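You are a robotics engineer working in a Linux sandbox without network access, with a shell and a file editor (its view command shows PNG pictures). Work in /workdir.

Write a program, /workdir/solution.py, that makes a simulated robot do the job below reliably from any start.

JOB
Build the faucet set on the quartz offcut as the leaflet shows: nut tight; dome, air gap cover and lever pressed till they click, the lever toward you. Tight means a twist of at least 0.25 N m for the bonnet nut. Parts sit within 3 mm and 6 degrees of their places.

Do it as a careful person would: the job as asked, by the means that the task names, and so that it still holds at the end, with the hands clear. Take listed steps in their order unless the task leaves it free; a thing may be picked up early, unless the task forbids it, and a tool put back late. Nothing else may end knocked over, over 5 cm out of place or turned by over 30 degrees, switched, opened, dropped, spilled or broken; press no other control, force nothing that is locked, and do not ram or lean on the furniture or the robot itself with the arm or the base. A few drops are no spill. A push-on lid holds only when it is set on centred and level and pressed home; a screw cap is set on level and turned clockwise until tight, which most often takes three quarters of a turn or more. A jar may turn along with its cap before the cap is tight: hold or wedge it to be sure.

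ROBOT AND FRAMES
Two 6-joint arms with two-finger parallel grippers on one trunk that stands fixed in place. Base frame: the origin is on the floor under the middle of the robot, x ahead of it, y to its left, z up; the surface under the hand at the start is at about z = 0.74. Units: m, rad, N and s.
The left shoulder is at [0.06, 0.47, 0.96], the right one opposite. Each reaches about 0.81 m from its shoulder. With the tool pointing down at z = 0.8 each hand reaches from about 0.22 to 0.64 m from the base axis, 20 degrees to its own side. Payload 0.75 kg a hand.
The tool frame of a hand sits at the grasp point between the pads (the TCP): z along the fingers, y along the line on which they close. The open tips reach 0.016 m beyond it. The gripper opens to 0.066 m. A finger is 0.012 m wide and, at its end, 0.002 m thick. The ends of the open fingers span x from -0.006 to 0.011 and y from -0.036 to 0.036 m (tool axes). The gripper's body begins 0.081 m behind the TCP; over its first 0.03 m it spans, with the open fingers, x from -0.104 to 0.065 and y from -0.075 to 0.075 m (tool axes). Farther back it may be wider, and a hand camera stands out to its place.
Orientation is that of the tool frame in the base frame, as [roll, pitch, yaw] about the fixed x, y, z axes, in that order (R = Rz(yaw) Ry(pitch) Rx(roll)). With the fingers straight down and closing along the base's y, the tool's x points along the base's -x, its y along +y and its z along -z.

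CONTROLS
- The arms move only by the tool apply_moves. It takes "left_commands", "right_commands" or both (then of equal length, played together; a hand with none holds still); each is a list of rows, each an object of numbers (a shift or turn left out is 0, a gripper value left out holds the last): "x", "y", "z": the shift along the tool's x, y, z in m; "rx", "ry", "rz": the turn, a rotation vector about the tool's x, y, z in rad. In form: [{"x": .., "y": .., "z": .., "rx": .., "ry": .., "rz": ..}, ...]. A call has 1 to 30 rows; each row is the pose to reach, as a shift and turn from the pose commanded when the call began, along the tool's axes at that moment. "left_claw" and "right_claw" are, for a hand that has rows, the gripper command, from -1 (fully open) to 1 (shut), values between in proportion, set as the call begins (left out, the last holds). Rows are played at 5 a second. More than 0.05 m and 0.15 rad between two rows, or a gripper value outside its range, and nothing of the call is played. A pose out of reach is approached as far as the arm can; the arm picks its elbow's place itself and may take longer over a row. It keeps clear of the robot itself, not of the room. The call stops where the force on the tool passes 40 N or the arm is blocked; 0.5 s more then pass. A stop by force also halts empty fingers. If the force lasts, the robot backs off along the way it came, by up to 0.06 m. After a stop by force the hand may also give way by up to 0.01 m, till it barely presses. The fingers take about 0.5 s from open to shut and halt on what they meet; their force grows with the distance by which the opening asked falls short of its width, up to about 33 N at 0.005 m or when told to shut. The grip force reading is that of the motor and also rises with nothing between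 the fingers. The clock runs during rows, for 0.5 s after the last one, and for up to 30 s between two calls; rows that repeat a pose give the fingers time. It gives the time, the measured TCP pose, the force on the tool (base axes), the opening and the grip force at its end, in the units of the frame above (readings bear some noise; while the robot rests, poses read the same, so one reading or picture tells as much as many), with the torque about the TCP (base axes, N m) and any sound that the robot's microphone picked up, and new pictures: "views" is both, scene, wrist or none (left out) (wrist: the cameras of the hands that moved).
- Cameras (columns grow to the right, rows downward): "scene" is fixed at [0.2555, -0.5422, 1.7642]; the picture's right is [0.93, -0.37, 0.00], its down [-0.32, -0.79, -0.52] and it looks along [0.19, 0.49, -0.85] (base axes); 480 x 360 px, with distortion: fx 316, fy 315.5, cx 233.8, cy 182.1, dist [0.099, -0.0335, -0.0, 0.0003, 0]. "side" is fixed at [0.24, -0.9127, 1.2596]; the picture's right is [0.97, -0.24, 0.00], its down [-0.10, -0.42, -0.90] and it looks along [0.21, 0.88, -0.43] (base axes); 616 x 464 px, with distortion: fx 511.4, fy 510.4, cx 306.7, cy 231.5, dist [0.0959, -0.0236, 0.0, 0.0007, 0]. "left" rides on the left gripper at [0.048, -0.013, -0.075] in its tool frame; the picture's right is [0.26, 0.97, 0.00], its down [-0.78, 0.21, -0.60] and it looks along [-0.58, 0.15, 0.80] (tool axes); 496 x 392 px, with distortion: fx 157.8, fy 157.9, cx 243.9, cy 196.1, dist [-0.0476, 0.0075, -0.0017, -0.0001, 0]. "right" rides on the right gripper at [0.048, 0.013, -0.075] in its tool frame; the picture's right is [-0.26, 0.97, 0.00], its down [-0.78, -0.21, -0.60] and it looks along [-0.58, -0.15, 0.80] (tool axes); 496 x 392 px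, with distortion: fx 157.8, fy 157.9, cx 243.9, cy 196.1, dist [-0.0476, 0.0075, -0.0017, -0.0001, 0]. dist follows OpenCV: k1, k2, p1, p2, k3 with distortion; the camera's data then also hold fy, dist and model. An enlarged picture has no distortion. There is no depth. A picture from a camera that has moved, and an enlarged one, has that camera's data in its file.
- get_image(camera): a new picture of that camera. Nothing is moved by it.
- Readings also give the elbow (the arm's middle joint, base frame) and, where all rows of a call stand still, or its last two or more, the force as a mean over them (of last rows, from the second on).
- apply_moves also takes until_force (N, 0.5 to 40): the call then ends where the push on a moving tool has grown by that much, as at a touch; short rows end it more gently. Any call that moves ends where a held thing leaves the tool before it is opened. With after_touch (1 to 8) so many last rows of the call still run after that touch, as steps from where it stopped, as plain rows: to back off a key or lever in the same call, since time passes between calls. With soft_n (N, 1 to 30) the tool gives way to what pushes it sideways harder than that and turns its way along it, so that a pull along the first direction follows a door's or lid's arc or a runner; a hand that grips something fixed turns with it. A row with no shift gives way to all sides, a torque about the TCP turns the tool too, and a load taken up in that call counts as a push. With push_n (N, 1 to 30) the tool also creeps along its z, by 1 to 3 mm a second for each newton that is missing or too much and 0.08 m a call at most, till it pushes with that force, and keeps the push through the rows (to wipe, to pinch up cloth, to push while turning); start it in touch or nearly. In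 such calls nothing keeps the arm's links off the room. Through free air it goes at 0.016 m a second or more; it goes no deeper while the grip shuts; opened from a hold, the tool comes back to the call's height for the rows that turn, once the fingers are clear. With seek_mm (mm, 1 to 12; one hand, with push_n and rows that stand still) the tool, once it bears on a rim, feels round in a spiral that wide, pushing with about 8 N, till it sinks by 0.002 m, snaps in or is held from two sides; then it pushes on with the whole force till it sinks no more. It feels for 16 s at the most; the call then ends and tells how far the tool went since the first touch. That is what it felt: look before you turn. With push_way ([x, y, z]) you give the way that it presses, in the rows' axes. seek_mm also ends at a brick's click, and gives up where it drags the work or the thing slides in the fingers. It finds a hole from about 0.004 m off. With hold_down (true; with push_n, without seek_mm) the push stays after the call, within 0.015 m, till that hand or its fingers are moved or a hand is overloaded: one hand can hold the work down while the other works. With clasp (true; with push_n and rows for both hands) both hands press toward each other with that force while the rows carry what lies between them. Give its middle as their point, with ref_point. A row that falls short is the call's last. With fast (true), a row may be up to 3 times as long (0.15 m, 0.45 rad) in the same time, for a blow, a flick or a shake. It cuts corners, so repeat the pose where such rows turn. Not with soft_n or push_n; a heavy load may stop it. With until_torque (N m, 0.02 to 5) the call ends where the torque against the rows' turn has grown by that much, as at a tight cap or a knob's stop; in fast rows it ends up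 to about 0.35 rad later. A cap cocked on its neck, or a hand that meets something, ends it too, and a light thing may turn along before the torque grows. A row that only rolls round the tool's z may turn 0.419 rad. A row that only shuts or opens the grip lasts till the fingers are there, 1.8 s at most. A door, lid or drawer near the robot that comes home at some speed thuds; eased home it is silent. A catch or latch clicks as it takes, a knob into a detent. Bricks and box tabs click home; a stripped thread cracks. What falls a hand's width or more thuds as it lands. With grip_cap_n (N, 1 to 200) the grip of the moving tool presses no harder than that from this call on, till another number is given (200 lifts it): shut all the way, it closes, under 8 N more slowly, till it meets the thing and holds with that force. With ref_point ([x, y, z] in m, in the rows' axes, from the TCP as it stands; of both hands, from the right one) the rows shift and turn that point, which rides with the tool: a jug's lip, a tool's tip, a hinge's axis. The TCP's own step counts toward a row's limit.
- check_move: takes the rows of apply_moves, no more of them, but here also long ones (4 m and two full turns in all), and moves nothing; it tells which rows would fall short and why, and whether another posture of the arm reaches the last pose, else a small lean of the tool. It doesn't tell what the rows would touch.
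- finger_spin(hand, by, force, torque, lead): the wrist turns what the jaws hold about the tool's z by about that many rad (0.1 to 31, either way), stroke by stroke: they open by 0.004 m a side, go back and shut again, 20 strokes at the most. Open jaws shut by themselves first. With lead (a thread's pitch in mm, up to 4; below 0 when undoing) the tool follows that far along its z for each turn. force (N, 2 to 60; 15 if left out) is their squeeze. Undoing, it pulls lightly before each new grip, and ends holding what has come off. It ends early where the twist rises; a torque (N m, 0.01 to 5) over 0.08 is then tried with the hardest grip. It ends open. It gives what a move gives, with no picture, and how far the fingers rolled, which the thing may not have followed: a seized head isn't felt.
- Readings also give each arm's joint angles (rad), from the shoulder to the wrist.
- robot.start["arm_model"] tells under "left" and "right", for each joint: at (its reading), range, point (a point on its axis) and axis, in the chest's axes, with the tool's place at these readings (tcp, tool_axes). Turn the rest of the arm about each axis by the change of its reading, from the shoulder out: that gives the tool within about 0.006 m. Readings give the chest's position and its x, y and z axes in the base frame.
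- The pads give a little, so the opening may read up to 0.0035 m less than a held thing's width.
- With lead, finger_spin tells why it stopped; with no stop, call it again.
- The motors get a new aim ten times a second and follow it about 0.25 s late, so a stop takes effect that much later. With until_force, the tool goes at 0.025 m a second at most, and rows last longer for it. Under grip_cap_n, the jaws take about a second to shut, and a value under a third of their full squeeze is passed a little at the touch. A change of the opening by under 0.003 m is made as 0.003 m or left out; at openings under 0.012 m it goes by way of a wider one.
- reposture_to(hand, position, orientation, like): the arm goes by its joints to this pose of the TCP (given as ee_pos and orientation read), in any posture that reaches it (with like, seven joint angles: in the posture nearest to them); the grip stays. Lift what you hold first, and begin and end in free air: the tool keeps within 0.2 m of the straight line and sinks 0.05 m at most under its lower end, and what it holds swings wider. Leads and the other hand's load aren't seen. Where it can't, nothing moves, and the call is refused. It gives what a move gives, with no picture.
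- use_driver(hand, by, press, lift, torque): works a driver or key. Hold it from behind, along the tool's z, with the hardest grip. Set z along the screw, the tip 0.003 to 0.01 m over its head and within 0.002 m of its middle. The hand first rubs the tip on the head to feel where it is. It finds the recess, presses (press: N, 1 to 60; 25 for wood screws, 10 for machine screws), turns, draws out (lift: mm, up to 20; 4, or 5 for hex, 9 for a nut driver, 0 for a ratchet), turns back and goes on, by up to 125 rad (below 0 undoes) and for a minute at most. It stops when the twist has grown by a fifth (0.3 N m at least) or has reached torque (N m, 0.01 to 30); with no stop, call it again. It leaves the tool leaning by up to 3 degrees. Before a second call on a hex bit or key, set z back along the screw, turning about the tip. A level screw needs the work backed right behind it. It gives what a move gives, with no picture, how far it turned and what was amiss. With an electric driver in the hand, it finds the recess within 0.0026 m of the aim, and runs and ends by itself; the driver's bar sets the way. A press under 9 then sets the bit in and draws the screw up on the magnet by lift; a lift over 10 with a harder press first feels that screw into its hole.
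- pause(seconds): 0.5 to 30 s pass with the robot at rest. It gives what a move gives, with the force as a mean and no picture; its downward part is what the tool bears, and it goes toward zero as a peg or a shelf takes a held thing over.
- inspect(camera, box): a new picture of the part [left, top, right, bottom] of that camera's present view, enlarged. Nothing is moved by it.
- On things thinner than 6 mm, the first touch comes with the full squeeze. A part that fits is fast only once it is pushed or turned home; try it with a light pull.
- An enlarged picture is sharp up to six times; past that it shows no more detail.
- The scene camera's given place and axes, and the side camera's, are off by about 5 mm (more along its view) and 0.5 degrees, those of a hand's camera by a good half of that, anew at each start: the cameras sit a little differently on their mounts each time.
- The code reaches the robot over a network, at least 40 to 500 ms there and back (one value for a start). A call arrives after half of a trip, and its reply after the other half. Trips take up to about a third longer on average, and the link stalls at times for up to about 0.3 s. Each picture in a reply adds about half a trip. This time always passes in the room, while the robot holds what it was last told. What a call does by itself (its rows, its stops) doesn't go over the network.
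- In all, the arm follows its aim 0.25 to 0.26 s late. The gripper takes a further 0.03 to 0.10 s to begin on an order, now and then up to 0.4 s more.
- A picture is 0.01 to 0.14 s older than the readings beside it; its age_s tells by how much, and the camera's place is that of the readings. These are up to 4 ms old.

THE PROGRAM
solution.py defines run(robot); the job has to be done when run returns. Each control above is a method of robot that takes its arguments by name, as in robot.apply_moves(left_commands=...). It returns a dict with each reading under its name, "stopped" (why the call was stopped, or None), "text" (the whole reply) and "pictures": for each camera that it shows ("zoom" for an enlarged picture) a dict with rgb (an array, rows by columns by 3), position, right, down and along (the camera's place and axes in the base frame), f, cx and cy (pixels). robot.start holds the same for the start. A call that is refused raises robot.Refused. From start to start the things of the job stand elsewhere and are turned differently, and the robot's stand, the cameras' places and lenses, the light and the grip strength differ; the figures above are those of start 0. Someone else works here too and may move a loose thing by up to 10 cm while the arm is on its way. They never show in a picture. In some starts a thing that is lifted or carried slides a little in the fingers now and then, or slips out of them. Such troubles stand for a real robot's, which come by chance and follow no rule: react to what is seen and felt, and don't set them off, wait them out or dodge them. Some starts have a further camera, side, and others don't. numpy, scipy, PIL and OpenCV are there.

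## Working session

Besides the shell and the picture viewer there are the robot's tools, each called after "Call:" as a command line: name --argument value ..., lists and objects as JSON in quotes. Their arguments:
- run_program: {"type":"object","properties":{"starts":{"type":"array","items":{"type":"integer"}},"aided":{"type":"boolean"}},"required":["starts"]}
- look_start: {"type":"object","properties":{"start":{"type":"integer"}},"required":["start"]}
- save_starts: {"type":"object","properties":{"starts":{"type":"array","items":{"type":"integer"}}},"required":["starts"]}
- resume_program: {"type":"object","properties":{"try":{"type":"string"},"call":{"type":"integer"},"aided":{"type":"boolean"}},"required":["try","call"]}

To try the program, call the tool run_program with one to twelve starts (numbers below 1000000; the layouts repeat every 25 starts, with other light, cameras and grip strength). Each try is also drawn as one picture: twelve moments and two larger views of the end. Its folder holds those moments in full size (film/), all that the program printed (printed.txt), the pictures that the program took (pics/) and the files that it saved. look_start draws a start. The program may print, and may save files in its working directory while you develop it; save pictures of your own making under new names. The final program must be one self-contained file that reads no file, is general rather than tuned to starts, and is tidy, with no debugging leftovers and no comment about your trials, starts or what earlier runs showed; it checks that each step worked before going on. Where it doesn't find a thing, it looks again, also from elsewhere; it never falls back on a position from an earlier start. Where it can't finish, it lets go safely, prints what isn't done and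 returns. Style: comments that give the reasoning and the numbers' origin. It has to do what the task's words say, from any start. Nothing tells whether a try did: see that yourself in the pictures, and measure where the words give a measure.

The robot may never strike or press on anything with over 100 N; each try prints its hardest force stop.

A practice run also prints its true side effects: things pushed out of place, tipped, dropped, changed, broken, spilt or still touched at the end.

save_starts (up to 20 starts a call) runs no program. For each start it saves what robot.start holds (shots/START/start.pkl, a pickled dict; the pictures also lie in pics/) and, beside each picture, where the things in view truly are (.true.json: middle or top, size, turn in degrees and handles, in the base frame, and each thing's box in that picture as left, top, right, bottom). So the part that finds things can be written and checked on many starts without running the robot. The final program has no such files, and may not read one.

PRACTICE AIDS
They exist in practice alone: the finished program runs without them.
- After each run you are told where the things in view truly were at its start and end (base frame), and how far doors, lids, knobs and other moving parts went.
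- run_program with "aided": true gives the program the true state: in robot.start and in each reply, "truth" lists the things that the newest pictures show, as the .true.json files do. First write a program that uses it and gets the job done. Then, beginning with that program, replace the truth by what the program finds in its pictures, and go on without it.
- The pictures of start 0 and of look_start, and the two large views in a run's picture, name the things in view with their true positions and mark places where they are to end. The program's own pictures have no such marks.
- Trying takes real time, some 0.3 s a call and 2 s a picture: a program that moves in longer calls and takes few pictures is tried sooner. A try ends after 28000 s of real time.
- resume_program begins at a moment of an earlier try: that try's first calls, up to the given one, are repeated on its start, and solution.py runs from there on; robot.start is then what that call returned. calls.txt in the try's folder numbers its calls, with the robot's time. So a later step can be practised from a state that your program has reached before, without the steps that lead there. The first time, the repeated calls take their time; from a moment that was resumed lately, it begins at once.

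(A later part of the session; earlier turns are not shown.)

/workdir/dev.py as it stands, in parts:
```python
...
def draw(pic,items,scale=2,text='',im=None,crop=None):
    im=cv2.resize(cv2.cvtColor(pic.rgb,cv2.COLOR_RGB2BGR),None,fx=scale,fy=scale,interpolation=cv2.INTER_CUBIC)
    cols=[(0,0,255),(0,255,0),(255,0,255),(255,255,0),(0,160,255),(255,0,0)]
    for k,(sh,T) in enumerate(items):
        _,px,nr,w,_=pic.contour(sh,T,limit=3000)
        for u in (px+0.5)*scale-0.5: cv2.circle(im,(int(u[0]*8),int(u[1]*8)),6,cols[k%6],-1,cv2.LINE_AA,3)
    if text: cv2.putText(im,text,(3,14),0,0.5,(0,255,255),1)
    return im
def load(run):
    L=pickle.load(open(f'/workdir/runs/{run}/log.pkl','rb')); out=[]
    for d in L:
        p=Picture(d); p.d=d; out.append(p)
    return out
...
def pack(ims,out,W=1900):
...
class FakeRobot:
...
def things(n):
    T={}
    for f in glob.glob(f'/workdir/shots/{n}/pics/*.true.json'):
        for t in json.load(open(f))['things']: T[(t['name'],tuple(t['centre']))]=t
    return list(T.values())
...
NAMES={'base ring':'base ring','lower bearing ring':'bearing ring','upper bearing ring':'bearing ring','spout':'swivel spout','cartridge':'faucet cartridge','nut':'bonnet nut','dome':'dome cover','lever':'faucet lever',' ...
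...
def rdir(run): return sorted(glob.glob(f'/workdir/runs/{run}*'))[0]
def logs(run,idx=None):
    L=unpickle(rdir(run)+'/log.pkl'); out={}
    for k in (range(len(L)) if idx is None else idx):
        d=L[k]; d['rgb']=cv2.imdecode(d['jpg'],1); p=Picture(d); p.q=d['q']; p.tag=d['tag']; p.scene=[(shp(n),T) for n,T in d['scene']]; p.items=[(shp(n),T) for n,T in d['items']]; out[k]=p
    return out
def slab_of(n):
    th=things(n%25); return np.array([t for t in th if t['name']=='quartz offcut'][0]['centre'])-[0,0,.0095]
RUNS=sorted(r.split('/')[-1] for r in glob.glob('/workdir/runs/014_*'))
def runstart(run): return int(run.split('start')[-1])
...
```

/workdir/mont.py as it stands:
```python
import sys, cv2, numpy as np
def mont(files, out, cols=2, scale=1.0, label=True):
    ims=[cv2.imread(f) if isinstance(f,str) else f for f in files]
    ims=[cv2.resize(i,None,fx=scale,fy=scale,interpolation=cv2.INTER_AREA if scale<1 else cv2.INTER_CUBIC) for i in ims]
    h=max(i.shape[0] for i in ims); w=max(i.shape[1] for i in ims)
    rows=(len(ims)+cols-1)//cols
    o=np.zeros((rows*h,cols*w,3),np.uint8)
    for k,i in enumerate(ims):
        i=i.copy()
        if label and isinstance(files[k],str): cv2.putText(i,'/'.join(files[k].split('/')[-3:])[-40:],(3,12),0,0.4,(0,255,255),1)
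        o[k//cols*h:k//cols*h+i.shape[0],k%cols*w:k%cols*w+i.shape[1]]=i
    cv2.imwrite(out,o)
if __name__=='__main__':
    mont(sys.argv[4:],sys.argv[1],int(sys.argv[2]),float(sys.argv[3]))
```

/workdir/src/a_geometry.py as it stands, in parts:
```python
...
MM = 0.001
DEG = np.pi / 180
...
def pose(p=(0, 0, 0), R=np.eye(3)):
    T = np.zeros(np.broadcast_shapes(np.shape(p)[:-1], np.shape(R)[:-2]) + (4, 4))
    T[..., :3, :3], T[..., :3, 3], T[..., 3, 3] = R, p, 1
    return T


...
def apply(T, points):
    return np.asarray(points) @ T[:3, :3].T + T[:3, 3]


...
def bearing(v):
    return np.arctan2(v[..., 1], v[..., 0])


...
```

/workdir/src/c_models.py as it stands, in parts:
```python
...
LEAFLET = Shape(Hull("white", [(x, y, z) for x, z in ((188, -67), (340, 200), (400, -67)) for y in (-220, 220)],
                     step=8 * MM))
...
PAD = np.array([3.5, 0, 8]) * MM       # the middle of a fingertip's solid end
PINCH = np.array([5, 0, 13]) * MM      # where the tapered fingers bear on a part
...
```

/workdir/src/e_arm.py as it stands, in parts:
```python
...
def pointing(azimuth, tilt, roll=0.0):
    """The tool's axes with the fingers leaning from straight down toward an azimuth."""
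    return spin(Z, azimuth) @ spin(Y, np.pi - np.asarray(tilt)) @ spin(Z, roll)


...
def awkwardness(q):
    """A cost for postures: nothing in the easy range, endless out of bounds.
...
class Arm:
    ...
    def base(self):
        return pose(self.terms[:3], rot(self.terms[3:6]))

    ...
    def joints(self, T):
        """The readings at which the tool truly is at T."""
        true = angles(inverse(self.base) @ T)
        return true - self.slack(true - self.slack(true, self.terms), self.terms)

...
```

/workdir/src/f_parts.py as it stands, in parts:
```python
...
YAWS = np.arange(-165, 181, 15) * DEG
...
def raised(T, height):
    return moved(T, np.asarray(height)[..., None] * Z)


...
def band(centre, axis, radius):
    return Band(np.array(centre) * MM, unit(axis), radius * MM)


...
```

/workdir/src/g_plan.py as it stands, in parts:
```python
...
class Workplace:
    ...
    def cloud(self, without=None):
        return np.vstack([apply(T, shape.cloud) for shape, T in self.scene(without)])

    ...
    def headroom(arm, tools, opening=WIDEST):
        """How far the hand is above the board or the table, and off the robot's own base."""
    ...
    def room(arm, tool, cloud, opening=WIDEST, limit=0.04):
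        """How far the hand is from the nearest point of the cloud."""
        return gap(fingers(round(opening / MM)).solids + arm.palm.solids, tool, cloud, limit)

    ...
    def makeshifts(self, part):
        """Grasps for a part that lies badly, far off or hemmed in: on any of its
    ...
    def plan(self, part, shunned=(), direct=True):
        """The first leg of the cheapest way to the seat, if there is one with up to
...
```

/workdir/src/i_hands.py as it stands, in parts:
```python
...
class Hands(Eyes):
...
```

```bash
cd /workdir; cp -r src old/src_1540; cat > t13.py <<'EOF'
from dev import *
import dev
LEGS=[]
def note(tag,picture=None,items=(),**v):
    if 'plan' in tag: LEGS.append(v['legs'])
dev.note=note
def fake(run,name):
    st=pickle.load(open(f'/workdir/runs/{run}/cp_{name}.pkl','rb')); r=FakeRobot(0); r.start=pickle.load(open(f'/workdir/runs/{run}/start.pkl','rb')); w=Hands(r)
    for a,d in zip(w.arms,st['arms']): a.__dict__.update(d)
    for p,d in zip(w.parts,st['parts']): p.__dict__.update(d)
    w.leaflet=[(LEAFLET,T) for T in st['leaflet']]
    return w
if __name__=='__main__':
    w=fake('019_start163','done7'); p=w.parts[8]
    print('middle',p.middle*1000,'axis',p.T[:3,2],'leaf',w.leaflet[0][1][:3,3], 'shoulder',w.arms[1].base[:3,3]*1000)
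    arm=w.arms[1]; cloud=w.cloud(p)
    R = pointing(*(g.ravel() for g in np.meshgrid(YAWS, np.arange(20,80,4)*DEG, np.arange(-90, 91, 15) * DEG)))
    for hold in p.bands+[band((0,0,10),Z,22.5),band((0,0,20),Z,22.5)]:
      askew=np.abs(R[:, :, 1] @ p.T[:3, :3] @ hold.axis)
      for pad in PAD,PINCH:
        tools=pose(apply(p.T,hold.centre)-R@pad,R)[askew<0.38]
        q=arm.joints(tools); hr=w.headroom(arm,tools,0.057)
        ok=np.flatnonzero((q[:,2]>0.5)&(hr>-0.7*MM)&(q[:,1]<1.25))
        print('band',hold.centre*1000,pad*1000,len(ok))
        for k in ok[np.argsort(q[ok,1])][:4]: print('    ',q[k].round(2),'tilt',round(np.arccos(-tools[k,2,2])/DEG),'hr',round(hr[k]*1000,1),'room',round(w.room(arm,tools[k],cloud,0.057,0.01)*1000,1),awkwardness(q[k]),awkwardness(arm.joints(raised(tools[k],0.03))))
    print(len(w.makeshifts(p)), w.plan(p), LEGS)
EOF
timeout 500 python t13.py; grep -n "air gap" runs/019_start163/notes.txt | head -5; grep -n "COVER" runs/019_start163/notes.txt | head -12
```

```text
middle [ 217.035 -273.587  -44.978] axis [0.999 0.014 0.037] leaf [-0.    -0.025 -0.   ] shoulder [-468.224 -457.569  152.561]
band [ 0.  0. 40.] [3.5 0.  8. ] 46
     [ 0.25  1.12  1.04  3.01  0.1  -2.51] tilt 60 hr -0.1 room -5.0 inf inf
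     [0.25 1.12 1.   0.1  0.08 0.4 ] tilt 56 hr 2.4 room -4.2 inf inf
     [0.26 1.12 0.99 0.07 0.08 0.17] tilt 56 hr 3.9 room -6.4 inf inf
     [ 0.26  1.12  0.99  0.05  0.08 -0.07] tilt 56 hr 2.5 room -13.2 inf inf
band [ 0.  0. 40.] [ 5.  0. 13.] 70
     [ 0.26  1.1   1.08  3.06  0.11 -3.08] tilt 60 hr -0.4 room -13.7 inf inf
     [ 0.25  1.1   1.08  3.03  0.11 -2.79] tilt 60 hr 0.9 room -8.2 inf inf
     [0.25 1.1  1.03 0.22 0.07 0.54] tilt 56 hr 1.5 room -2.1 inf inf
     [0.25 1.1  1.03 0.17 0.07 0.33] tilt 56 hr 6.3 room -3.9 inf inf
band [ 0.  0. 30.] [3.5 0.  8. ] 64
     [0.26 1.09 1.07 0.41 0.04 0.1 ] tilt 56 hr 2.1 room -2.7 inf inf
     [0.26 1.09 1.07 0.18 0.04 0.06] tilt 56 hr 3.5 room -8.0 inf inf
     [ 0.26  1.09  1.07 -0.    0.04 -0.02] tilt 56 hr 2.2 room -13.8 inf inf
     [ 0.26  1.09  1.12  3.08  0.14 -2.58] tilt 60 hr -0.4 room -6.2 inf inf
band [ 0.  0. 30.] [ 5.  0. 13.] 90
     [ 0.26  1.07  1.1   2.8   0.03 -2.82] tilt 56 hr 6.2 room -13.9 inf inf
     [ 0.26  1.07  1.1   2.05  0.03 -1.81] tilt 56 hr 7.5 room -9.4 inf inf
     [ 0.26  1.07  1.1   2.15  0.04 -1.65] tilt 56 hr 5.9 room -1.8 inf inf
     [ 0.26  1.07  1.11  2.31  0.04 -1.54] tilt 56 hr 1.2 room -5.5 inf inf
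band [ 0.  0. 10.] [3.5 0.  8. ] 88
     [ 0.27  1.02  1.21 -3.06  0.1   3.05] tilt 56 hr 1.4 room -12.3 inf inf
     [ 0.27  1.02  1.21 -3.08  0.1  -2.95] tilt 56 hr 2.8 room -7.4 inf inf
     [ 0.27  1.02  1.16 -0.13  0.08  0.64] tilt 52 hr 0.9 room -4.0 inf inf
     [ 0.27  1.02  1.16 -0.15  0.08  0.4 ] tilt 52 hr 7.1 room -6.8 inf inf
band [ 0.  0. 10.] [ 5.  0. 13.] 115
     [ 0.27  1.01  1.24 -3.07  0.11  3.06] tilt 56 hr 5.5 room -11.5 inf inf
     [ 0.27  1.01  1.24 -3.1   0.11 -2.94] tilt 56 hr 6.8 room -7.7 inf inf
     [ 0.27  1.01  1.24 -3.13  0.11 -2.65] tilt 56 hr 1.9 room -4.4 inf inf
     [ 0.27  1.01  1.19 -0.11  0.08  0.62] tilt 52 hr 5.0 room -0.7 inf inf
band [ 0.  0. 20.] [3.5 0.  8. ] 71
     [ 0.27  1.05  1.14 -3.06  0.06  3.04] tilt 56 hr 1.8 room -13.8 inf inf
     [ 0.26  1.05  1.14 -3.1   0.06 -2.93] tilt 56 hr 3.1 room -8.9 inf inf
     [ 0.26  1.05  1.14 -3.15  0.07 -2.63] tilt 56 hr 1.7 room -6.2 inf inf
     [ 0.26  1.06  1.09 -0.04  0.12  0.55] tilt 52 hr 2.1 room -2.5 inf inf
band [ 0.  0. 20.] [ 5.  0. 13.] 106
     [ 0.27  1.03  1.17 -3.08  0.07  3.07] tilt 56 hr 5.9 room -13.9 inf inf
     [ 0.26  1.03  1.17 -3.13  0.07 -2.91] tilt 56 hr 7.1 room -9.2 inf inf
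     [ 0.26  1.03  1.17  3.1   0.07 -2.6 ] tilt 56 hr 5.6 room -4.1 inf inf
     [ 0.26  1.04  1.12 -0.01  0.11  0.78] tilt 52 hr -0.4 room -5.0 inf inf
0 None []
440:[647] TROUBLE what=no grip brings the air gap cover to its seat
444:[654] TROUBLE what=no grip brings the air gap cover to its seat
448:[661] TROUBLE what=no grip brings the air gap cover to its seat
452:[668] TROUBLE what=no grip brings the air gap cover to its seat
456:[675] TROUBLE what=no grip brings the air gap cover to its seat
23:[69]    found shape=COVER like=1.09 ev=13.87 next=[0.92 0.91 0.92] T=[ 239.7  264.9  -42.1  176.5 -169.3]
126:[220]    found shape=COVER like=0.90 ev=19.17 next=[] T=[ 216.  -277.5  -45.    87.9  -63.5]
437:[647]    found shape=COVER like=1.17 ev=16.92 next=[0.91 0.99] T=[ 214.8 -272.5  -44.8   90.8   95.5]
441:[654]    found shape=COVER like=1.16 ev=18.29 next=[0.87] T=[ 214.8 -272.4  -44.7   90.9   98.8]
445:[661]    found shape=COVER like=1.14 ev=14.93 next=[0.87] T=[ 216.8 -272.6  -44.3   87.3  -60.1]
449:[668]    found shape=COVER like=1.15 ev=15.70 next=[0.89] T=[ 216.6 -272.3  -44.6   87.4  -84.6]
453:[675]    found shape=COVER like=1.15 ev=15.70 next=[0.88] T=[ 216.7 -272.5  -44.6   87.5  -85.1]
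457:[682]    found shape=COVER like=1.14 ev=14.71 next=[0.88] T=[ 216.9 -272.6  -44.7   87.5  -76.5]
461:[689]    found shape=COVER like=1.16 ev=15.08 next=[0.88] T=[ 216.6 -272.6  -44.6   87.5  -40.4]
465:[696]    found shape=COVER like=1.16 ev=15.33 next=[0.87] T=[ 216.7 -272.3  -44.7   87.5   60.8]
469:[703]    found shape=COVER like=1.15 ev=15.32 next=[0.91] T=[ 217.4 -272.4  -45.4   87.6  -67.1]
473:[710]    found shape=COVER like=1.18 ev=18.31 next=[0.91] T=[ 215.1 -272.8  -45.4   91.1  128.2]
```

```bash
cd /workdir; cat > t14.py <<'EOF'
from t13 import *
w=fake('019_start163','done7'); p=w.parts[8]
arm=w.arms[1]; cloud=w.cloud(p); leaf=apply(w.leaflet[0][1],LEAFLET.cloud); w2=w.leaflet; w.leaflet=[]; rest=w.cloud(p); w.leaflet=w2
R = pointing(*(g.ravel() for g in np.meshgrid(np.arange(-60,61,5)*DEG, np.arange(20,64,3)*DEG, np.arange(-90, 91, 5) * DEG)))
for hold in p.bands+[band((0,0,10),Z,22.5),band((0,0,20),Z,22.5)]:
  askew=np.abs(R[:, :, 1] @ p.T[:3, :3] @ hold.axis)
  for pad in (PINCH,):
    tools=pose(apply(p.T,hold.centre)-R@pad,R)[askew<0.3]
    q=arm.joints(tools); hr=w.headroom(arm,tools,0.057)
    ok=np.flatnonzero((q[:,2]>0.6)&(hr>-0.7*MM)&(q[:,1]<1.2)&(q[:,4]>0.22)&(np.abs(q[:,3])<2.6))
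    print('band',hold.centre*1000,pad*1000,len(ok))
    rooms=np.array([w.room(arm,tools[k],cloud,0.057,0.01) for k in ok])
    for k in ok[np.argsort(-rooms)][:6]: print('    ',q[k].round(2),'tilt',round(np.arccos(-tools[k,2,2])/DEG),'az',round(bearing(tools[k,:3,2])/DEG),'ylevel',tools[k,2,1].round(2),'hr',round(hr[k]*1000,1),'room',round(w.room(arm,tools[k],leaf,0.057,0.03)*1000,1),round(w.room(arm,tools[k],rest,0.057,0.03)*1000,1))
for q in w.parts: print(q.name,(q.middle*1000).round())
EOF
timeout 500 python t14.py; grep -n "identify" runs/019_start163/notes.txt | tail -4; cat sh.py
```

```text
band [ 0.  0. 40.] [ 5.  0. 13.] 454
     [0.18 1.15 0.85 0.72 0.43 0.12] tilt 50 az 30 ylevel 0.66 hr -0.4 room 3.6 9.2
     [0.15 1.18 0.79 0.78 0.52 0.01] tilt 50 az 35 ylevel 0.66 hr -0.4 room 2.8 2.9
     [0.18 1.17 0.79 0.55 0.5  0.29] tilt 47 az 30 ylevel 0.63 hr 0.5 room 2.3 13.4
     [0.18 1.15 0.85 0.71 0.43 0.04] tilt 50 az 30 ylevel 0.63 hr 0.5 room 2.2 4.2
     [ 0.2   1.12  0.95  0.85  0.28 -0.03] tilt 53 az 25 ylevel 0.65 hr -0.2 room 1.8 6.6
     [0.2  1.13 0.9  0.59 0.35 0.22] tilt 50 az 25 ylevel 0.63 hr 0.5 room 1.8 9.0
band [ 0.  0. 30.] [ 5.  0. 13.] 620
     [0.16 1.15 0.83 0.69 0.54 0.18] tilt 47 az 35 ylevel 0.66 hr -0.6 room 3.6 9.5
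     [0.14 1.18 0.76 0.72 0.63 0.09] tilt 47 az 40 ylevel 0.66 hr -0.6 room 3.2 3.7
     [0.18 1.12 0.89 0.61 0.45 0.22] tilt 47 az 30 ylevel 0.63 hr 0.1 room 2.8 9.1
     [0.16 1.15 0.83 0.69 0.54 0.09] tilt 47 az 35 ylevel 0.63 hr 0.1 room 2.8 4.5
     [ 0.2   1.08  1.03  0.99  0.25 -0.18] tilt 53 az 25 ylevel 0.65 hr -0.6 room 2.5 4.4
     [ 0.18  1.11  0.95  0.8   0.39 -0.05] tilt 50 az 30 ylevel 0.63 hr 0.2 room 2.9 2.2
band [ 0.  0. 10.] [ 5.  0. 13.] 922
     [ 0.12  1.19  0.73  0.72  0.8  -0.04] tilt 44 az 50 ylevel 0.63 hr -0.4 room 4.7 3.9
     [0.14 1.14 0.83 0.72 0.7  0.02] tilt 44 az 45 ylevel 0.63 hr -0.4 room 4.7 4.4
     [0.15 1.1  0.9  0.7  0.6  0.09] tilt 44 az 40 ylevel 0.63 hr -0.4 room 4.4 4.4
     [0.14 1.16 0.76 0.6  0.75 0.13] tilt 41 az 45 ylevel 0.59 hr 0.7 room 4.3 7.9
     [0.14 1.16 0.76 0.61 0.75 0.21] tilt 41 az 45 ylevel 0.62 hr 0.2 room 4.2 6.2
     [0.17 1.08 0.96 0.65 0.52 0.11] tilt 44 az 35 ylevel 0.6 hr 0.3 room 4.2 2.8
band [ 0.  0. 20.] [ 5.  0. 13.] 766
     [0.13 1.19 0.71 0.67 0.74 0.16] tilt 44 az 45 ylevel 0.65 hr -0.5 room 4.4 7.0
     [0.15 1.15 0.8  0.65 0.65 0.15] tilt 44 az 40 ylevel 0.63 hr 0.0 room 4.1 5.3
     [0.17 1.12 0.87 0.6  0.56 0.17] tilt 44 az 35 ylevel 0.6 hr 0.7 room 3.7 5.8
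     [0.19 1.08 0.98 0.68 0.41 0.15] tilt 47 az 30 ylevel 0.63 hr -0.2 room 3.5 4.2
     [0.16 1.18 0.73 0.53 0.72 0.27] tilt 41 az 40 ylevel 0.59 hr 1.0 room 3.4 8.2
     [0.19 1.08 0.98 0.68 0.41 0.07] tilt 47 az 30 ylevel 0.6 hr 0.6 room 3.0 3.7
base ring [0. 0. 5.]
lower bearing ring [ 0.  0. 12.]
spout [-82.  -1.  55.]
upper bearing ring [ 0.  0. 64.]
cartridge [-2.  0. 88.]
nut [ 0.  0. 80.]
dome [ 0.  0. 98.]
lever [-39.  -0. 122.]
air gap cover [ 217. -274.  -45.]
soap pump [  64. -430.  -51.]
486:[731] #262 identify missing=[]
487:[731] #263 identify missing=[]
490:[738] #264 identify missing=[]
491:[738] #265 identify missing=[]
from dev import *
# usage: sh.py RUN scale nitems idx...
run,scale,n=sys.argv[1],float(sys.argv[2]),int(sys.argv[3]); L=logs(run,[int(a) for a in sys.argv[4:]])
pack([draw(p,p.items[:n],scale,p.tag) for p in L.values()],'v/a.png',2020)
```

```bash
cd /workdir; cat > t15.py <<'EOF'
from t13 import *
w=fake('019_start163','done7')
L=logs('019_start163',[262,263,264,265]); pack([draw(p,p.items[:1]+w.leaflet,1.4,p.tag) for p in L.values()][:2]+[cv2.imread(f) for f in sorted(glob.glob('/workdir/runs/019_start163/film/*'))[-1:]],'v/a.png',2020)
EOF
timeout 200 python t15.py; ls runs/019_start163 runs/019_start163/film
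```

```text
runs/019_start163:
calls.pkl
calls.txt
cp_done0.pkl
cp_done1.pkl
cp_done2.pkl
cp_done3.pkl
cp_done4.pkl
cp_done5.pkl
cp_done6.pkl
cp_done7.pkl
cp_ready.pkl
film
film.png
log.pkl
notes.txt
pics
printed.txt
solution.py
start.pkl

runs/019_start163/film:
00_0s.png
01_43s.png
02_94s.png
03_156s.png
04_255s.png
05_367s.png
06_544s.png
07_752s.png
08_980s.png
09_1205s.png
10_1411s.png
11_1607s.png
```

View /workdir/v/a.png

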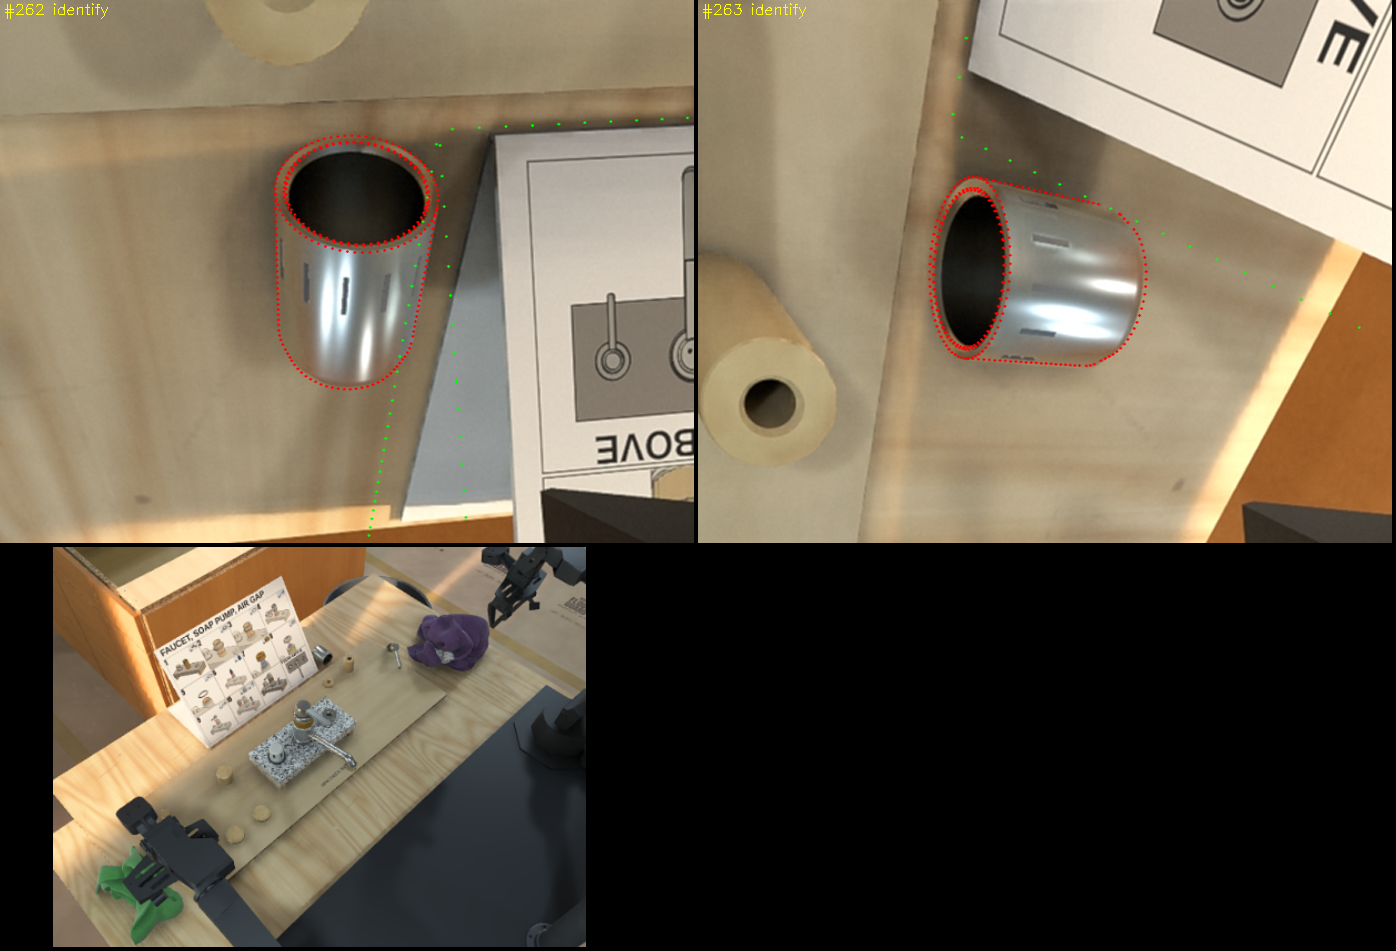

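```bash
cd /workdir; cat > t16.py <<'EOF'
from dev import *
names=set()
for n in range(20):
    try: th=things(n)
    except Exception as e: print(n,e); continue
    names|={t['name'] for t in th}
print(names)
for run in RUNS:
    n=runstart(run); S=slab_of(n); th=things(n%25)
    lf=[t for t in th if 'leaflet' in t['name'] or 'easel' in t['name']]
    print(run,(pickle.load(open(rdir(run)+'/leaf.pkl','rb'))[1,3]*1000).round(),[(t['name'],((np.array(t['centre'])-S)*1000).round(),t['size'],t['yaw']) for t in lf])
for n in range(20):
    S=slab_of(n); print(n,[(t['name'],((np.array(t['centre'])-S)*1000).round().astype(int).tolist(),round(t.get('tilt',0))) for t in things(n) if t['name'] in NAMES.values() and (not -150<(t['centre'][0]-S[0])*1000<170 or abs(t['centre'][1]-S[1])>0.44 or t.get('tilt',0)>30)])
EOF
timeout 200 python t16.py
```

```text
{'bonnet nut', 'faucet kit board', 'swivel spout', 'soap pump', 'quartz offcut', 'faucet lever', 'bearing ring', 'air gap cover', 'base ring', 'dome cover', 'faucet cartridge'}
014_start100 -25.0 []
014_start101 -10.0 []
014_start103 -25.0 []
014_start104 -25.0 []
014_start106 -25.0 []
014_start108 -105.0 []
014_start109 -25.0 []
014_start110 -5.0 []
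014_start112 -25.0 []
014_start113 -25.0 []
014_start116 -25.0 []
014_start119 -25.0 []
0 [('soap pump', [50, -267, -45], 92)]
1 [('soap pump', [43, -273, -45], 92), ('dome cover', [-156, -347, -50], 25)]
2 [('soap pump', [71, -364, -45], 92)]
3 [('soap pump', [126, -433, -49], 95), ('bonnet nut', [-161, -244, -46], 21)]
4 [('faucet cartridge', [-230, -253, -51], 90), ('soap pump', [141, -289, -50], 92)]
5 [('soap pump', [134, -262, -45], 93)]
6 [('faucet cartridge', [-248, -212, -48], 90), ('soap pump', [124, -413, -46], 92)]
7 [('soap pump', [103, -399, -45], 92), ('dome cover', [-162, -314, -52], 19)]
8 [('faucet cartridge', [-210, -230, -49], 90), ('soap pump', [64, -417, -36], 116), ('bonnet nut', [-164, -104, -47], 19)]
9 [('soap pump', [16, -313, -45], 92), ('bonnet nut', [-168, -247, -48], 17)]
10 [('soap pump', [-18, -305, -45], 92), ('bonnet nut', [-157, -264, -45], 26), ('air gap cover', [77, -477, -44], 90)]
11 [('soap pump', [165, -434, -50], 92), ('bonnet nut', [-157, -286, -45], 25)]
12 [('faucet cartridge', [-216, -59, -48], 90), ('soap pump', [151, -311, -45], 91), ('bonnet nut', [-162, -287, -46], 20), ('dome cover', [-50, -443, -49], 28)]
13 [('soap pump', [60, -432, -52], 43), ('air gap cover', [212, -277, -45], 90)]
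14 [('soap pump', [9, -302, -45], 92)]
15 [('soap pump', [166, -359, -45], 92)]
16 [('soap pump', [101, -248, -43], 92), ('air gap cover', [97, -477, -44], 90)]
17 [('soap pump', [41, -301, -45], 92), ('bonnet nut', [-165, -272, -47], 19)]
18 [('soap pump', [-19, -358, -45], 92)]
19 [('soap pump', [65, -312, -45], 92), ('dome cover', [-164, -343, -52], 18)]
```

```bash
cd /workdir; for r in runs/019_*; do echo $r; grep -E "twist|stroke" $r/notes.txt | sed -E 's/ F=\[[^]]*\]//; s/ at=\[[^]]*\]//; s/ slab=.*//; s/nut=\[\(\[[^]]*\]/nut/; s/ off=.*//' | awk '{printf "%s | ", $0; if (NR%3==0) print ""}' | cut -c1-220 | tail -n +3 | head -14; echo; done
```

```text
runs/019_start150
[396] stroke z=70.97 end=-96.77 M=0.19 | [403] stroke z=70.55 end=-96.77 M=0.26 | [410] stroke z=70.22 end=-96.77 M=0.17 | 
[419] stroke z=69.88 end=-96.77 M=0.24 | [426] stroke z=69.60 end=-96.77 M=0.20 | [433] stroke z=69.30 end=-96.77 M=0.18 | 
[440] stroke z=68.86 end=-96.77 M=0.21 | [448] stroke z=68.57 end=-96.77 M=0.19 | [455] stroke z=68.23 end=-96.77 M=0.24 | 
[463] stroke z=67.71 end=-96.77 M=0.26 | [470] stroke z=67.51 end=-96.77 M=0.37 | [480] stroke z=67.28 end=-96.77 M=0.33 | 
[487] twist yaw=140.69 M=[-47. -21.  42.] nut 169.00 0)] | [488] twist yaw=139.72 M=[-64. -36.  43.] nut 169.00 0)] | [489] twist yaw=138.94 M=[-55. -33.  40.] nut 169.00 0)] | 
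[490] twist yaw=138.14 M=[-59. -37.  41.] nut 168.00 0)] | [491] twist yaw=137.20 M=[-59. -41.  35.] nut 168.00 0)] | [492] twist yaw=136.46 M=[-62. -45.  32.] nut 168.00 0)] | 
[493] twist yaw=135.58 M=[-61. -35.  31.] nut 168.00 0)] | [494] twist yaw=134.74 M=[-81. -62.  25.] nut 168.00 0)] | [495] twist yaw=133.92 M=[-76. -60.  25.] nut 168.00 0)] | 
[496] twist yaw=133.12 M=[-77. -60.  24.] nut 168.00 0)] | [497] twist yaw=132.21 M=[-37. -71.  29.] nut 168.00 0)] | [498] twist yaw=131.23 M=[-57. -38.  24.] nut 168.00 0)] | 
[506] stroke z=67.42 end=-96.77 M=0.29 | [514] twist yaw=140.42 M=[-55. -29.  42.] nut 168.00 0)] | [515] twist yaw=139.63 M=[-59. -32.  45.] nut 168.00 0)] | 
[516] twist yaw=138.64 M=[-50. -33.  43.] nut 168.00 0)] | [517] twist yaw=137.60 M=[-56. -27.  35.] nut 167.00 0)] | [518] twist yaw=136.60 M=[-53. -34.  35.] nut 167.00 0)] | 
[519] twist yaw=135.60 M=[-48. -36.  38.] nut 167.00 0)] | [520] twist yaw=134.51 M=[-50. -30.  35.] nut 167.00 0)] | [521] twist yaw=133.22 M=[-27. -55.  31.] nut 167.00 0)] | 
[522] twist yaw=131.96 M=[-43. -34.  29.] nut 167.00 0)] | [523] twist yaw=130.85 M=[-46. -40.  39.] nut 167.00 0)] | [524] twist yaw=129.72 M=[-37. -27.  41.] nut 167.00 0)] | 
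[525] twist yaw=129.18 M=[-64. -41.  48.] nut 167.00 0)] | [533] stroke z=67.38 end=-96.77 M=0.41 | [541] twist yaw=140.94 M=[-66. -42.  41.] nut 167.00 0)] | 
[542] twist yaw=139.89 M=[-43. -31.  56.] nut 167.00 0)] | [543] twist yaw=139.06 M=[-53. -26.  47.] nut 167.00 0)] | [544] twist yaw=138.03 M=[-57. -28.  49.] nut 166.00 0)] | 

runs/019_start151
[436] stroke z=70.12 end=-120.97 M=0.17 | [444] stroke z=69.78 end=-120.97 M=0.24 | [452] stroke z=69.30 end=-120.97 M=0.16 | 
[460] stroke z=68.83 end=-120.97 M=0.18 | [468] stroke z=68.44 end=-120.97 M=0.23 | [476] stroke z=67.84 end=-120.97 M=0.51 | 
[484] stroke z=67.46 end=-120.97 M=0.12 | [493] twist yaw=125.00 M=[-61. -57.  23.] nut -73.00 0)] | [494] twist yaw=124.13 M=[-49. -58.  28.] nut -73.00 0)] | 
[495] twist yaw=123.24 M=[-62. -51.  42.] nut -74.00 0)] | [496] twist yaw=122.39 M=[-51. -65.  32.] nut -74.00 0)] | [497] twist yaw=121.66 M=[-63. -57.  35.] nut -74.00 0)] | 
[498] twist yaw=120.85 M=[-63. -44.  36.] nut -74.00 0)] | [499] twist yaw=119.96 M=[-66. -33.  37.] nut -74.00 0)] | [500] twist yaw=119.13 M=[-58. -57.  41.] nut -75.00 0)] | 
[501] twist yaw=118.36 M=[-62. -54.  42.] nut -75.00 0)] | [502] twist yaw=117.49 M=[-72. -37.  38.] nut -75.00 0)] | [503] twist yaw=116.87 M=[-73. -40.  44.] nut -75.00 0)] | 
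[504] twist yaw=116.04 M=[-60. -51.  46.] nut -76.00 0)] | [511] stroke z=67.34 end=-120.97 M=0.22 | [519] twist yaw=124.27 M=[-22. -46.  15.] nut -76.00 0)] | 
[520] twist yaw=123.12 M=[-41. -56.  26.] nut -76.00 0)] | [521] twist yaw=122.25 M=[-56. -26.  30.] nut -76.00 0)] | [522] twist yaw=121.32 M=[-52. -44.  36.] nut -76.00 0)] | 
[523] twist yaw=120.62 M=[-60. -51.  33.] nut -76.00 0)] | [524] twist yaw=120.04 M=[-81. -79.  35.] nut -76.00 0)] | [525] twist yaw=119.41 M=[-73. -28.  43.] nut -76.00 0)] | 
[526] twist yaw=118.70 M=[-70. -51.  38.] nut -76.00 0)] | [527] twist yaw=118.18 M=[-72. -56.  39.] nut -76.00 0)] | [528] twist yaw=117.72 M=[-67. -56.  56.] nut -77.00 0)] | 
[529] twist yaw=117.31 M=[-64. -66.  46.] nut -77.00 0)] | 

runs/019_start154
[435] stroke z=70.89 end=-96.77 M=0.22 | [443] stroke z=70.57 end=-96.77 M=0.21 | [453] stroke z=70.11 end=-96.77 M=0.27 | 
[463] stroke z=69.74 end=-96.77 M=0.20 | [471] stroke z=69.51 end=-96.77 M=0.24 | [481] stroke z=69.16 end=-96.77 M=0.25 | 
[489] stroke z=68.78 end=-96.77 M=0.20 | [499] stroke z=68.41 end=-96.77 M=0.23 | [506] stroke z=67.96 end=-96.77 M=0.22 | 
[515] stroke z=67.60 end=-96.77 M=0.46 | [523] stroke z=67.31 end=-96.77 M=0.34 | [530] twist yaw=139.37 M=[-48. -52.  59.] nut 159.00 0)] | 
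[531] twist yaw=138.77 M=[-54. -52.  57.] nut 158.00 0)] | [532] twist yaw=138.36 M=[-51. -60.  58.] nut 158.00 0)] | [533] twist yaw=137.92 M=[-53. -63.  55.] nut 157.00 0)] | 
[534] twist yaw=137.44 M=[-54. -59.  62.] nut 157.00 0)] | 

runs/019_start163
[458] stroke z=70.96 end=-96.77 M=0.20 | [465] stroke z=70.56 end=-96.77 M=0.25 | [472] stroke z=70.18 end=-96.77 M=0.25 | 
[479] stroke z=69.86 end=-96.77 M=0.18 | [486] stroke z=69.47 end=-96.77 M=0.24 | [494] stroke z=69.18 end=-96.77 M=0.14 | 
[502] stroke z=68.69 end=-96.77 M=0.21 | [510] stroke z=68.32 end=-96.77 M=0.20 | [517] stroke z=67.96 end=-96.77 M=0.21 | 
[524] stroke z=67.49 end=-96.77 M=0.37 | [531] stroke z=67.26 end=-96.77 M=0.21 | [538] twist yaw=134.48 M=[-79. -33.  60.] nut -58.00 0)] | 
[539] twist yaw=133.97 M=[-78. -46.  57.] nut -58.00 0)] | [540] twist yaw=133.42 M=[-50. -62.  61.] nut -59.00 0)] | [541] twist yaw=132.86 M=[-56. -61.  60.] nut -59.00 0)] | 
[542] twist yaw=132.32 M=[-58. -61.  67.] nut -60.00 0)] | [543] twist yaw=131.79 M=[-62. -61.  57.] nut -60.00 0)] | [544] twist yaw=131.32 M=[-59. -62.  62.] nut -61.00 0)] | 
[545] twist yaw=130.93 M=[-61. -59.  63.] nut -61.00 0)] | 
```

```bash
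cd /workdir; cat tr.py; for r in 019_start150 019_start151 019_start154 019_start163; do echo $r; timeout 100 python tr.py $r cartridge | tail -5; timeout 100 python tr.py $r lever | tail -7; grep -E "mounted (lever|cartridge)|wiggled" runs/$r/notes.txt; done
```

```text
from dev import *
# usage: tr.py RUN name [from to]: changes of a thing's truth
C=unpickle(rdir(sys.argv[1])+'/calls.pkl'); lo,hi=(int(sys.argv[3]),int(sys.argv[4])) if len(sys.argv)>3 else (0,1e9)
last={}
for n,name,kw,r,t in C:
    seen={}
    for x in r.get('truth') or []:
        if any(k in x['name'] for k in sys.argv[2].split(',')): seen.setdefault(x['name'],[]).append((x['centre'],x['yaw'],x['tilt']))
    for k,s in seen.items():
        if s!=last.get(k) and lo<=n<=hi: print(n,k[:10],*[f"{c[0]*1000:.0f} {c[1]*1000:.0f} {c[2]*1000:.0f} y{y:.0f} t{t};" for c,y,t in s])
        last[k]=s
019_start150
678 faucet car 521 -17 895 y-91 t0;
735 faucet car 521 -18 895 y-91 t0;
747 faucet car 520 -18 896 y-91 t0;
748 faucet car 520 -18 895 y-91 t0;
911 faucet car 519 -18 895 y-91 t0;
756 faucet lev 483 -20 933 y-88 t0;
769 faucet lev 483 -19 933 y-89 t0;
770 faucet lev 482 -19 932 y-90 t0;
771 faucet lev 482 -18 932 y-91 t1;
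772 faucet lev 482 -18 932 y-91 t3;
775 faucet lev 482 -18 932 y-91 t1;
776 faucet lev 482 -17 932 y-91 t0;
[99] wiggled stalls=1 before=75.66 after=66.70
[253] wiggled stalls=1 before=76.42 after=71.96
[297] #111 mounted cartridge ev=19.69 T=[ 0.3 -0.3 51.2  0.4 -0.2  0.4]
[297] #112 mounted cartridge ev=19.69 T=[ 0.3 -0.3 51.2  0.4 -0.2  0.4]
[736] wiggled stalls=1 before=120.20 after=121.17
[742] wiggled stalls=2 before=121.19 after=116.31
[750] wiggled stalls=3 before=112.99 after=107.15
[761] #222 mounted lever ev=16.98 T=[ -0.5   0.3 108.6   1.3   0.8   1.7]
[761] #223 mounted lever ev=16.98 T=[ -0.5   0.3 108.6   1.3   0.8   1.7]
[781] #228 mounted lever ev=17.97 T=[ -0.1   0.3 107.    0.9   0.6  -1.5]
[781] #229 mounted lever ev=17.97 T=[ -0.1   0.3 107.    0.9   0.6  -1.5]
019_start151
364 faucet car 574 -115 895 y-94 t0;
664 faucet car 574 -116 895 y-94 t0;
716 faucet car 573 -116 895 y-94 t0;
718 faucet car 574 -116 895 y-94 t0;
721 faucet car 573 -116 895 y-94 t0;
663 faucet lev 536 -114 932 y-92 t1;
664 faucet lev 536 -114 933 y-92 t1;
665 faucet lev 536 -113 932 y-93 t2;
678 faucet lev 537 -112 933 y-94 t0;
679 faucet lev 536 -112 931 y-94 t2;
680 faucet lev 536 -113 931 y-94 t3;
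683 faucet lev 536 -113 932 y-94 t0;
[336] #119 mounted cartridge ev=18.64 T=[-0.2 -0.7 51.   0.3 -0.1  0.5]
[336] #120 mounted cartridge ev=18.64 T=[-0.2 -0.7 51.   0.3 -0.1  0.5]
[645] wiggled stalls=1 before=123.22 after=122.85
[651] wiggled stalls=2 before=122.63 after=121.32
[658] wiggled stalls=3 before=120.80 after=107.46
[670] #216 mounted lever ev=16.42 T=[  0.7  -0.  108.6  -0.1  -1.3  -3. ]
[670] #217 mounted lever ev=16.42 T=[  0.7  -0.  108.6  -0.1  -1.3  -3. ]
[688] #222 mounted lever ev=17.32 T=[  1.1  -0.2 106.5   0.5   0.2  -3.4]
[688] #223 mounted lever ev=17.32 T=[  1.1  -0.2 106.5   0.5   0.2  -3.4]
019_start154
328 faucet car 523 -16 896 y-90 t0;
329 faucet car 523 -16 895 y-90 t0;
358 faucet car 523 -16 896 y-90 t0;
359 faucet car 523 -15 896 y-90 t0;
360 faucet car 522 -15 895 y-90 t0;
633 faucet lev 484 -15 933 y-90 t0;
634 faucet lev 484 -16 933 y-90 t0;
635 faucet lev 485 -15 933 y-90 t0;
636 faucet lev 484 -15 932 y-90 t3;
649 faucet lev 485 -15 932 y-90 t1;
650 faucet lev 484 -15 931 y-90 t3;
654 faucet lev 484 -15 932 y-90 t0;
[334] #123 mounted cartridge ev=18.07 T=[ 0.2 -0.2 51.6  0.2 -0.4 -0.4]
[334] #124 mounted cartridge ev=18.07 T=[ 0.2 -0.2 51.6  0.2 -0.4 -0.4]
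[641] #214 mounted lever ev=15.70 T=[  0.5   0.3 109.   -2.1  -2.6  -0. ]
[641] #215 mounted lever ev=15.70 T=[  0.5   0.3 109.   -2.1  -2.6  -0. ]
[659] #220 mounted lever ev=20.62 T=[  0.5  -0.2 107.3  -1.   -0.4   1.5]
[659] #221 mounted lever ev=20.62 T=[  0.5  -0.2 107.3  -1.   -0.4   1.5]
019_start163
361 faucet car 523 -16 895 y-90 t0;
389 faucet car 523 -16 896 y-90 t1;
390 faucet car 524 -15 896 y-90 t1;
391 faucet car 523 -15 895 y-90 t0;
580 faucet car 523 -16 895 y-90 t0;
613 faucet lev 486 -16 933 y-90 t0;
615 faucet lev 485 -16 933 y-90 t0;
618 faucet lev 485 -15 933 y-91 t0;
619 faucet lev 485 -16 932 y-91 t3;
634 faucet lev 485 -15 931 y-91 t2;
635 faucet lev 485 -16 931 y-90 t3;
637 faucet lev 485 -16 932 y-90 t0;
[355] wiggled stalls=1 before=73.79 after=62.10
[366] #145 mounted cartridge ev=17.92 T=[ 0.3 -0.4 50.7  0.4 -0.2 -1.3]
[366] #146 mounted cartridge ev=17.92 T=[ 0.3 -0.4 50.7  0.4 -0.2 -1.3]
[624] #230 mounted lever ev=17.85 T=[  0.6  -0.6 108.8  -0.1  -2.1  -0.7]
[624] #231 mounted lever ev=17.85 T=[  0.6  -0.6 108.8  -0.1  -2.1  -0.7]
[642] #236 mounted lever ev=20.97 T=[  0.3  -0.  107.3  -1.1  -0.2   0.6]
[642] #237 mounted lever ev=20.97 T=[  0.3  -0.  107.3  -1.1  -0.2   0.6]
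```

```bash
cd /workdir; ls runs | tr '\n' ' '; for r in runs/01[5-9]*; do grep -H -E "TROUBLE|thud" $r/notes.txt | grep -v "no grip" | cut -c1-200; done; cat runs/019_start150/printed.txt | tail -20
```

```text
002_start1 003_start0 004_start0 005_start0 006_start10 006_start2 006_start3 006_start4 008_start2 009_start0 010_start0 010_start1 010_start6 011_start0 011_start1 012_start2 013_start2 013_start27 013_start52 013_start77 014_start100 014_start101 014_start103 014_start104 014_start106 014_start108 014_start109 014_start110 014_start112 014_start113 014_start116 014_start119 015_start125 015_start126 015_start128 015_start129 015_start131 015_start133 015_start134 015_start135 015_start138 015_start141 015_start144 016_start126 017_start2 018_start126 019_start150 019_start151 019_start154 019_start163 runs/015_start125/notes.txt:[159] TROUBLE what=stopped in row 4 (right hand): the held thing left the tool; the commanded pose is now the measured one
runs/015_start126/notes.txt:[270] TROUBLE what=the nut isn't on its seat
runs/015_start126/notes.txt:[274] TROUBLE what=the nut isn't where it was
runs/015_start126/notes.txt:[278] TROUBLE what=the nut isn't where it was
runs/015_start126/notes.txt:[282] TROUBLE what=the nut isn't where it was
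runs/015_start126/notes.txt:[286] TROUBLE what=the nut isn't where it was
runs/015_start126/notes.txt:[290] TROUBLE what=the nut isn't where it was
runs/015_start126/notes.txt:[294] TROUBLE what=the nut isn't where it was
runs/015_start126/notes.txt:[298] TROUBLE what=the nut isn't where it was
runs/015_start128/notes.txt:[135] TROUBLE what=the lower bearing ring isn't on its seat
runs/015_start128/notes.txt:[231] TROUBLE what=the spout jams
runs/015_start128/notes.txt:[260] TROUBLE what=the spout isn't where it was
runs/015_start128/notes.txt:[266] TROUBLE what=the spout isn't where it was
runs/015_start128/notes.txt:[272] TROUBLE what=the spout isn't where it was
runs/015_start128/notes.txt:[278] TROUBLE what=the spout isn't where it was
runs/015_start128/notes.txt:[284] TROUBLE what=the spout isn't where it was
runs/015_start128/notes.txt:[290] TROUBLE what=the spout isn't where it was
runs/015_start128/notes.txt:[296] TROUBLE what=the spout isn't where it was
runs/015_start129/notes.txt:[88] TROUBLE what=the cartridge isn't properly between the fingers
runs/015_start131/notes.txt:[93] TROUBLE what=the base ring has shifted in the fingers
runs/015_start131/notes.txt:[120] TROUBLE what=the base ring isn't properly between the fingers
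runs/015_start131/notes.txt:[135] TROUBLE what=the base ring isn't properly between the fingers
runs/015_start131/notes.txt:[205] TROUBLE what=the lower bearing ring isn't home
runs/015_start131/notes.txt:[211] TROUBLE what=the lower bearing ring isn't where it was
runs/015_start131/notes.txt:[215] TROUBLE what=the lower bearing ring isn't where it was
runs/015_start131/notes.txt:[219] TROUBLE what=the lower bearing ring isn't where it was
runs/015_start131/notes.txt:[228] TROUBLE what=the lower bearing ring isn't properly between the fingers
runs/015_start131/notes.txt:[236] TROUBLE what=the lower bearing ring isn't where it was
runs/015_start131/notes.txt:[243] TROUBLE what=the lower bearing ring isn't where it was
runs/015_start131/notes.txt:[248] TROUBLE what=the lower bearing ring isn't where it was
runs/015_start133/notes.txt:[128] TROUBLE what=the cartridge isn't properly between the fingers
runs/015_start134/notes.txt:[176] TROUBLE what=stopped in row 9 (left hand): the held thing left the tool; the commanded pose is now the measured one
runs/015_start134/notes.txt:[267] TROUBLE what=the upper bearing ring has shifted in the fingers
runs/015_start134/notes.txt:[278] TROUBLE what=the upper bearing ring has shifted in the fingers
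runs/015_start135/notes.txt:[133] TROUBLE what=the lower bearing ring isn't home
runs/015_start135/notes.txt:[157] TROUBLE what=the lower bearing ring has shifted in the fingers
runs/015_start135/notes.txt:[162] TROUBLE what=the lower bearing ring has shifted in the fingers
runs/015_start135/notes.txt:[209] TROUBLE what=the lower bearing ring isn't on its seat
runs/015_start135/notes.txt:[215] TROUBLE what=the lower bearing ring isn't where it was
runs/015_start135/notes.txt:[221] TROUBLE what=the lower bearing ring isn't where it was
runs/015_start135/notes.txt:[226] TROUBLE what=the lower bearing ring isn't where it was
runs/015_start135/notes.txt:[231] TROUBLE what=the lower bearing ring isn't where it was
runs/015_start138/notes.txt:[187] TROUBLE what=the lower bearing ring isn't home
runs/015_start138/notes.txt:[193] TROUBLE what=the lower bearing ring isn't where it was
runs/015_start138/notes.txt:[226] TROUBLE what=the lower bearing ring isn't home
runs/015_start138/notes.txt:[254] TROUBLE what=the lower bearing ring has shifted in the fingers
runs/015_start141/notes.txt:[204] TROUBLE what=stopped in row 4 (right hand): the held thing left the tool; the commanded pose is now the measured one
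runs/015_start141/notes.txt:[257] TROUBLE what=the spout isn't where it was
runs/015_start141/notes.txt:[263] TROUBLE what=the spout isn't where it was
runs/015_start141/notes.txt:[269] TROUBLE what=the spout isn't where it was
runs/015_start141/notes.txt:[273] TROUBLE what=the spout isn't home
runs/015_start141/notes.txt:[277] TROUBLE what=the spout isn't where it was
runs/015_start141/notes.txt:[281] TROUBLE what=the spout isn't where it was
runs/015_start141/notes.txt:[322] TROUBLE what=the spout jams
runs/015_start144/notes.txt:[313] TROUBLE what=the soap pump isn't where it was
runs/015_start144/notes.txt:[356] TROUBLE what=the soap pump isn't where it was
runs/015_start144/notes.txt:[362] TROUBLE what=the soap pump isn't where it was
runs/015_start144/notes.txt:[368] TROUBLE what=the soap pump isn't where it was
runs/015_start144/notes.txt:[374] TROUBLE what=the soap pump isn't where it was
runs/015_start144/notes.txt:[380] TROUBLE what=the soap pump isn't where it was
runs/015_start144/notes.txt:[386] TROUBLE what=the soap pump isn't where it was
runs/015_start144/notes.txt:[392] TROUBLE what=the soap pump isn't where it was
runs/019_start150/notes.txt:[882] TROUBLE what=the hand doesn't get to the soap pump
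The faucet set is built.
```

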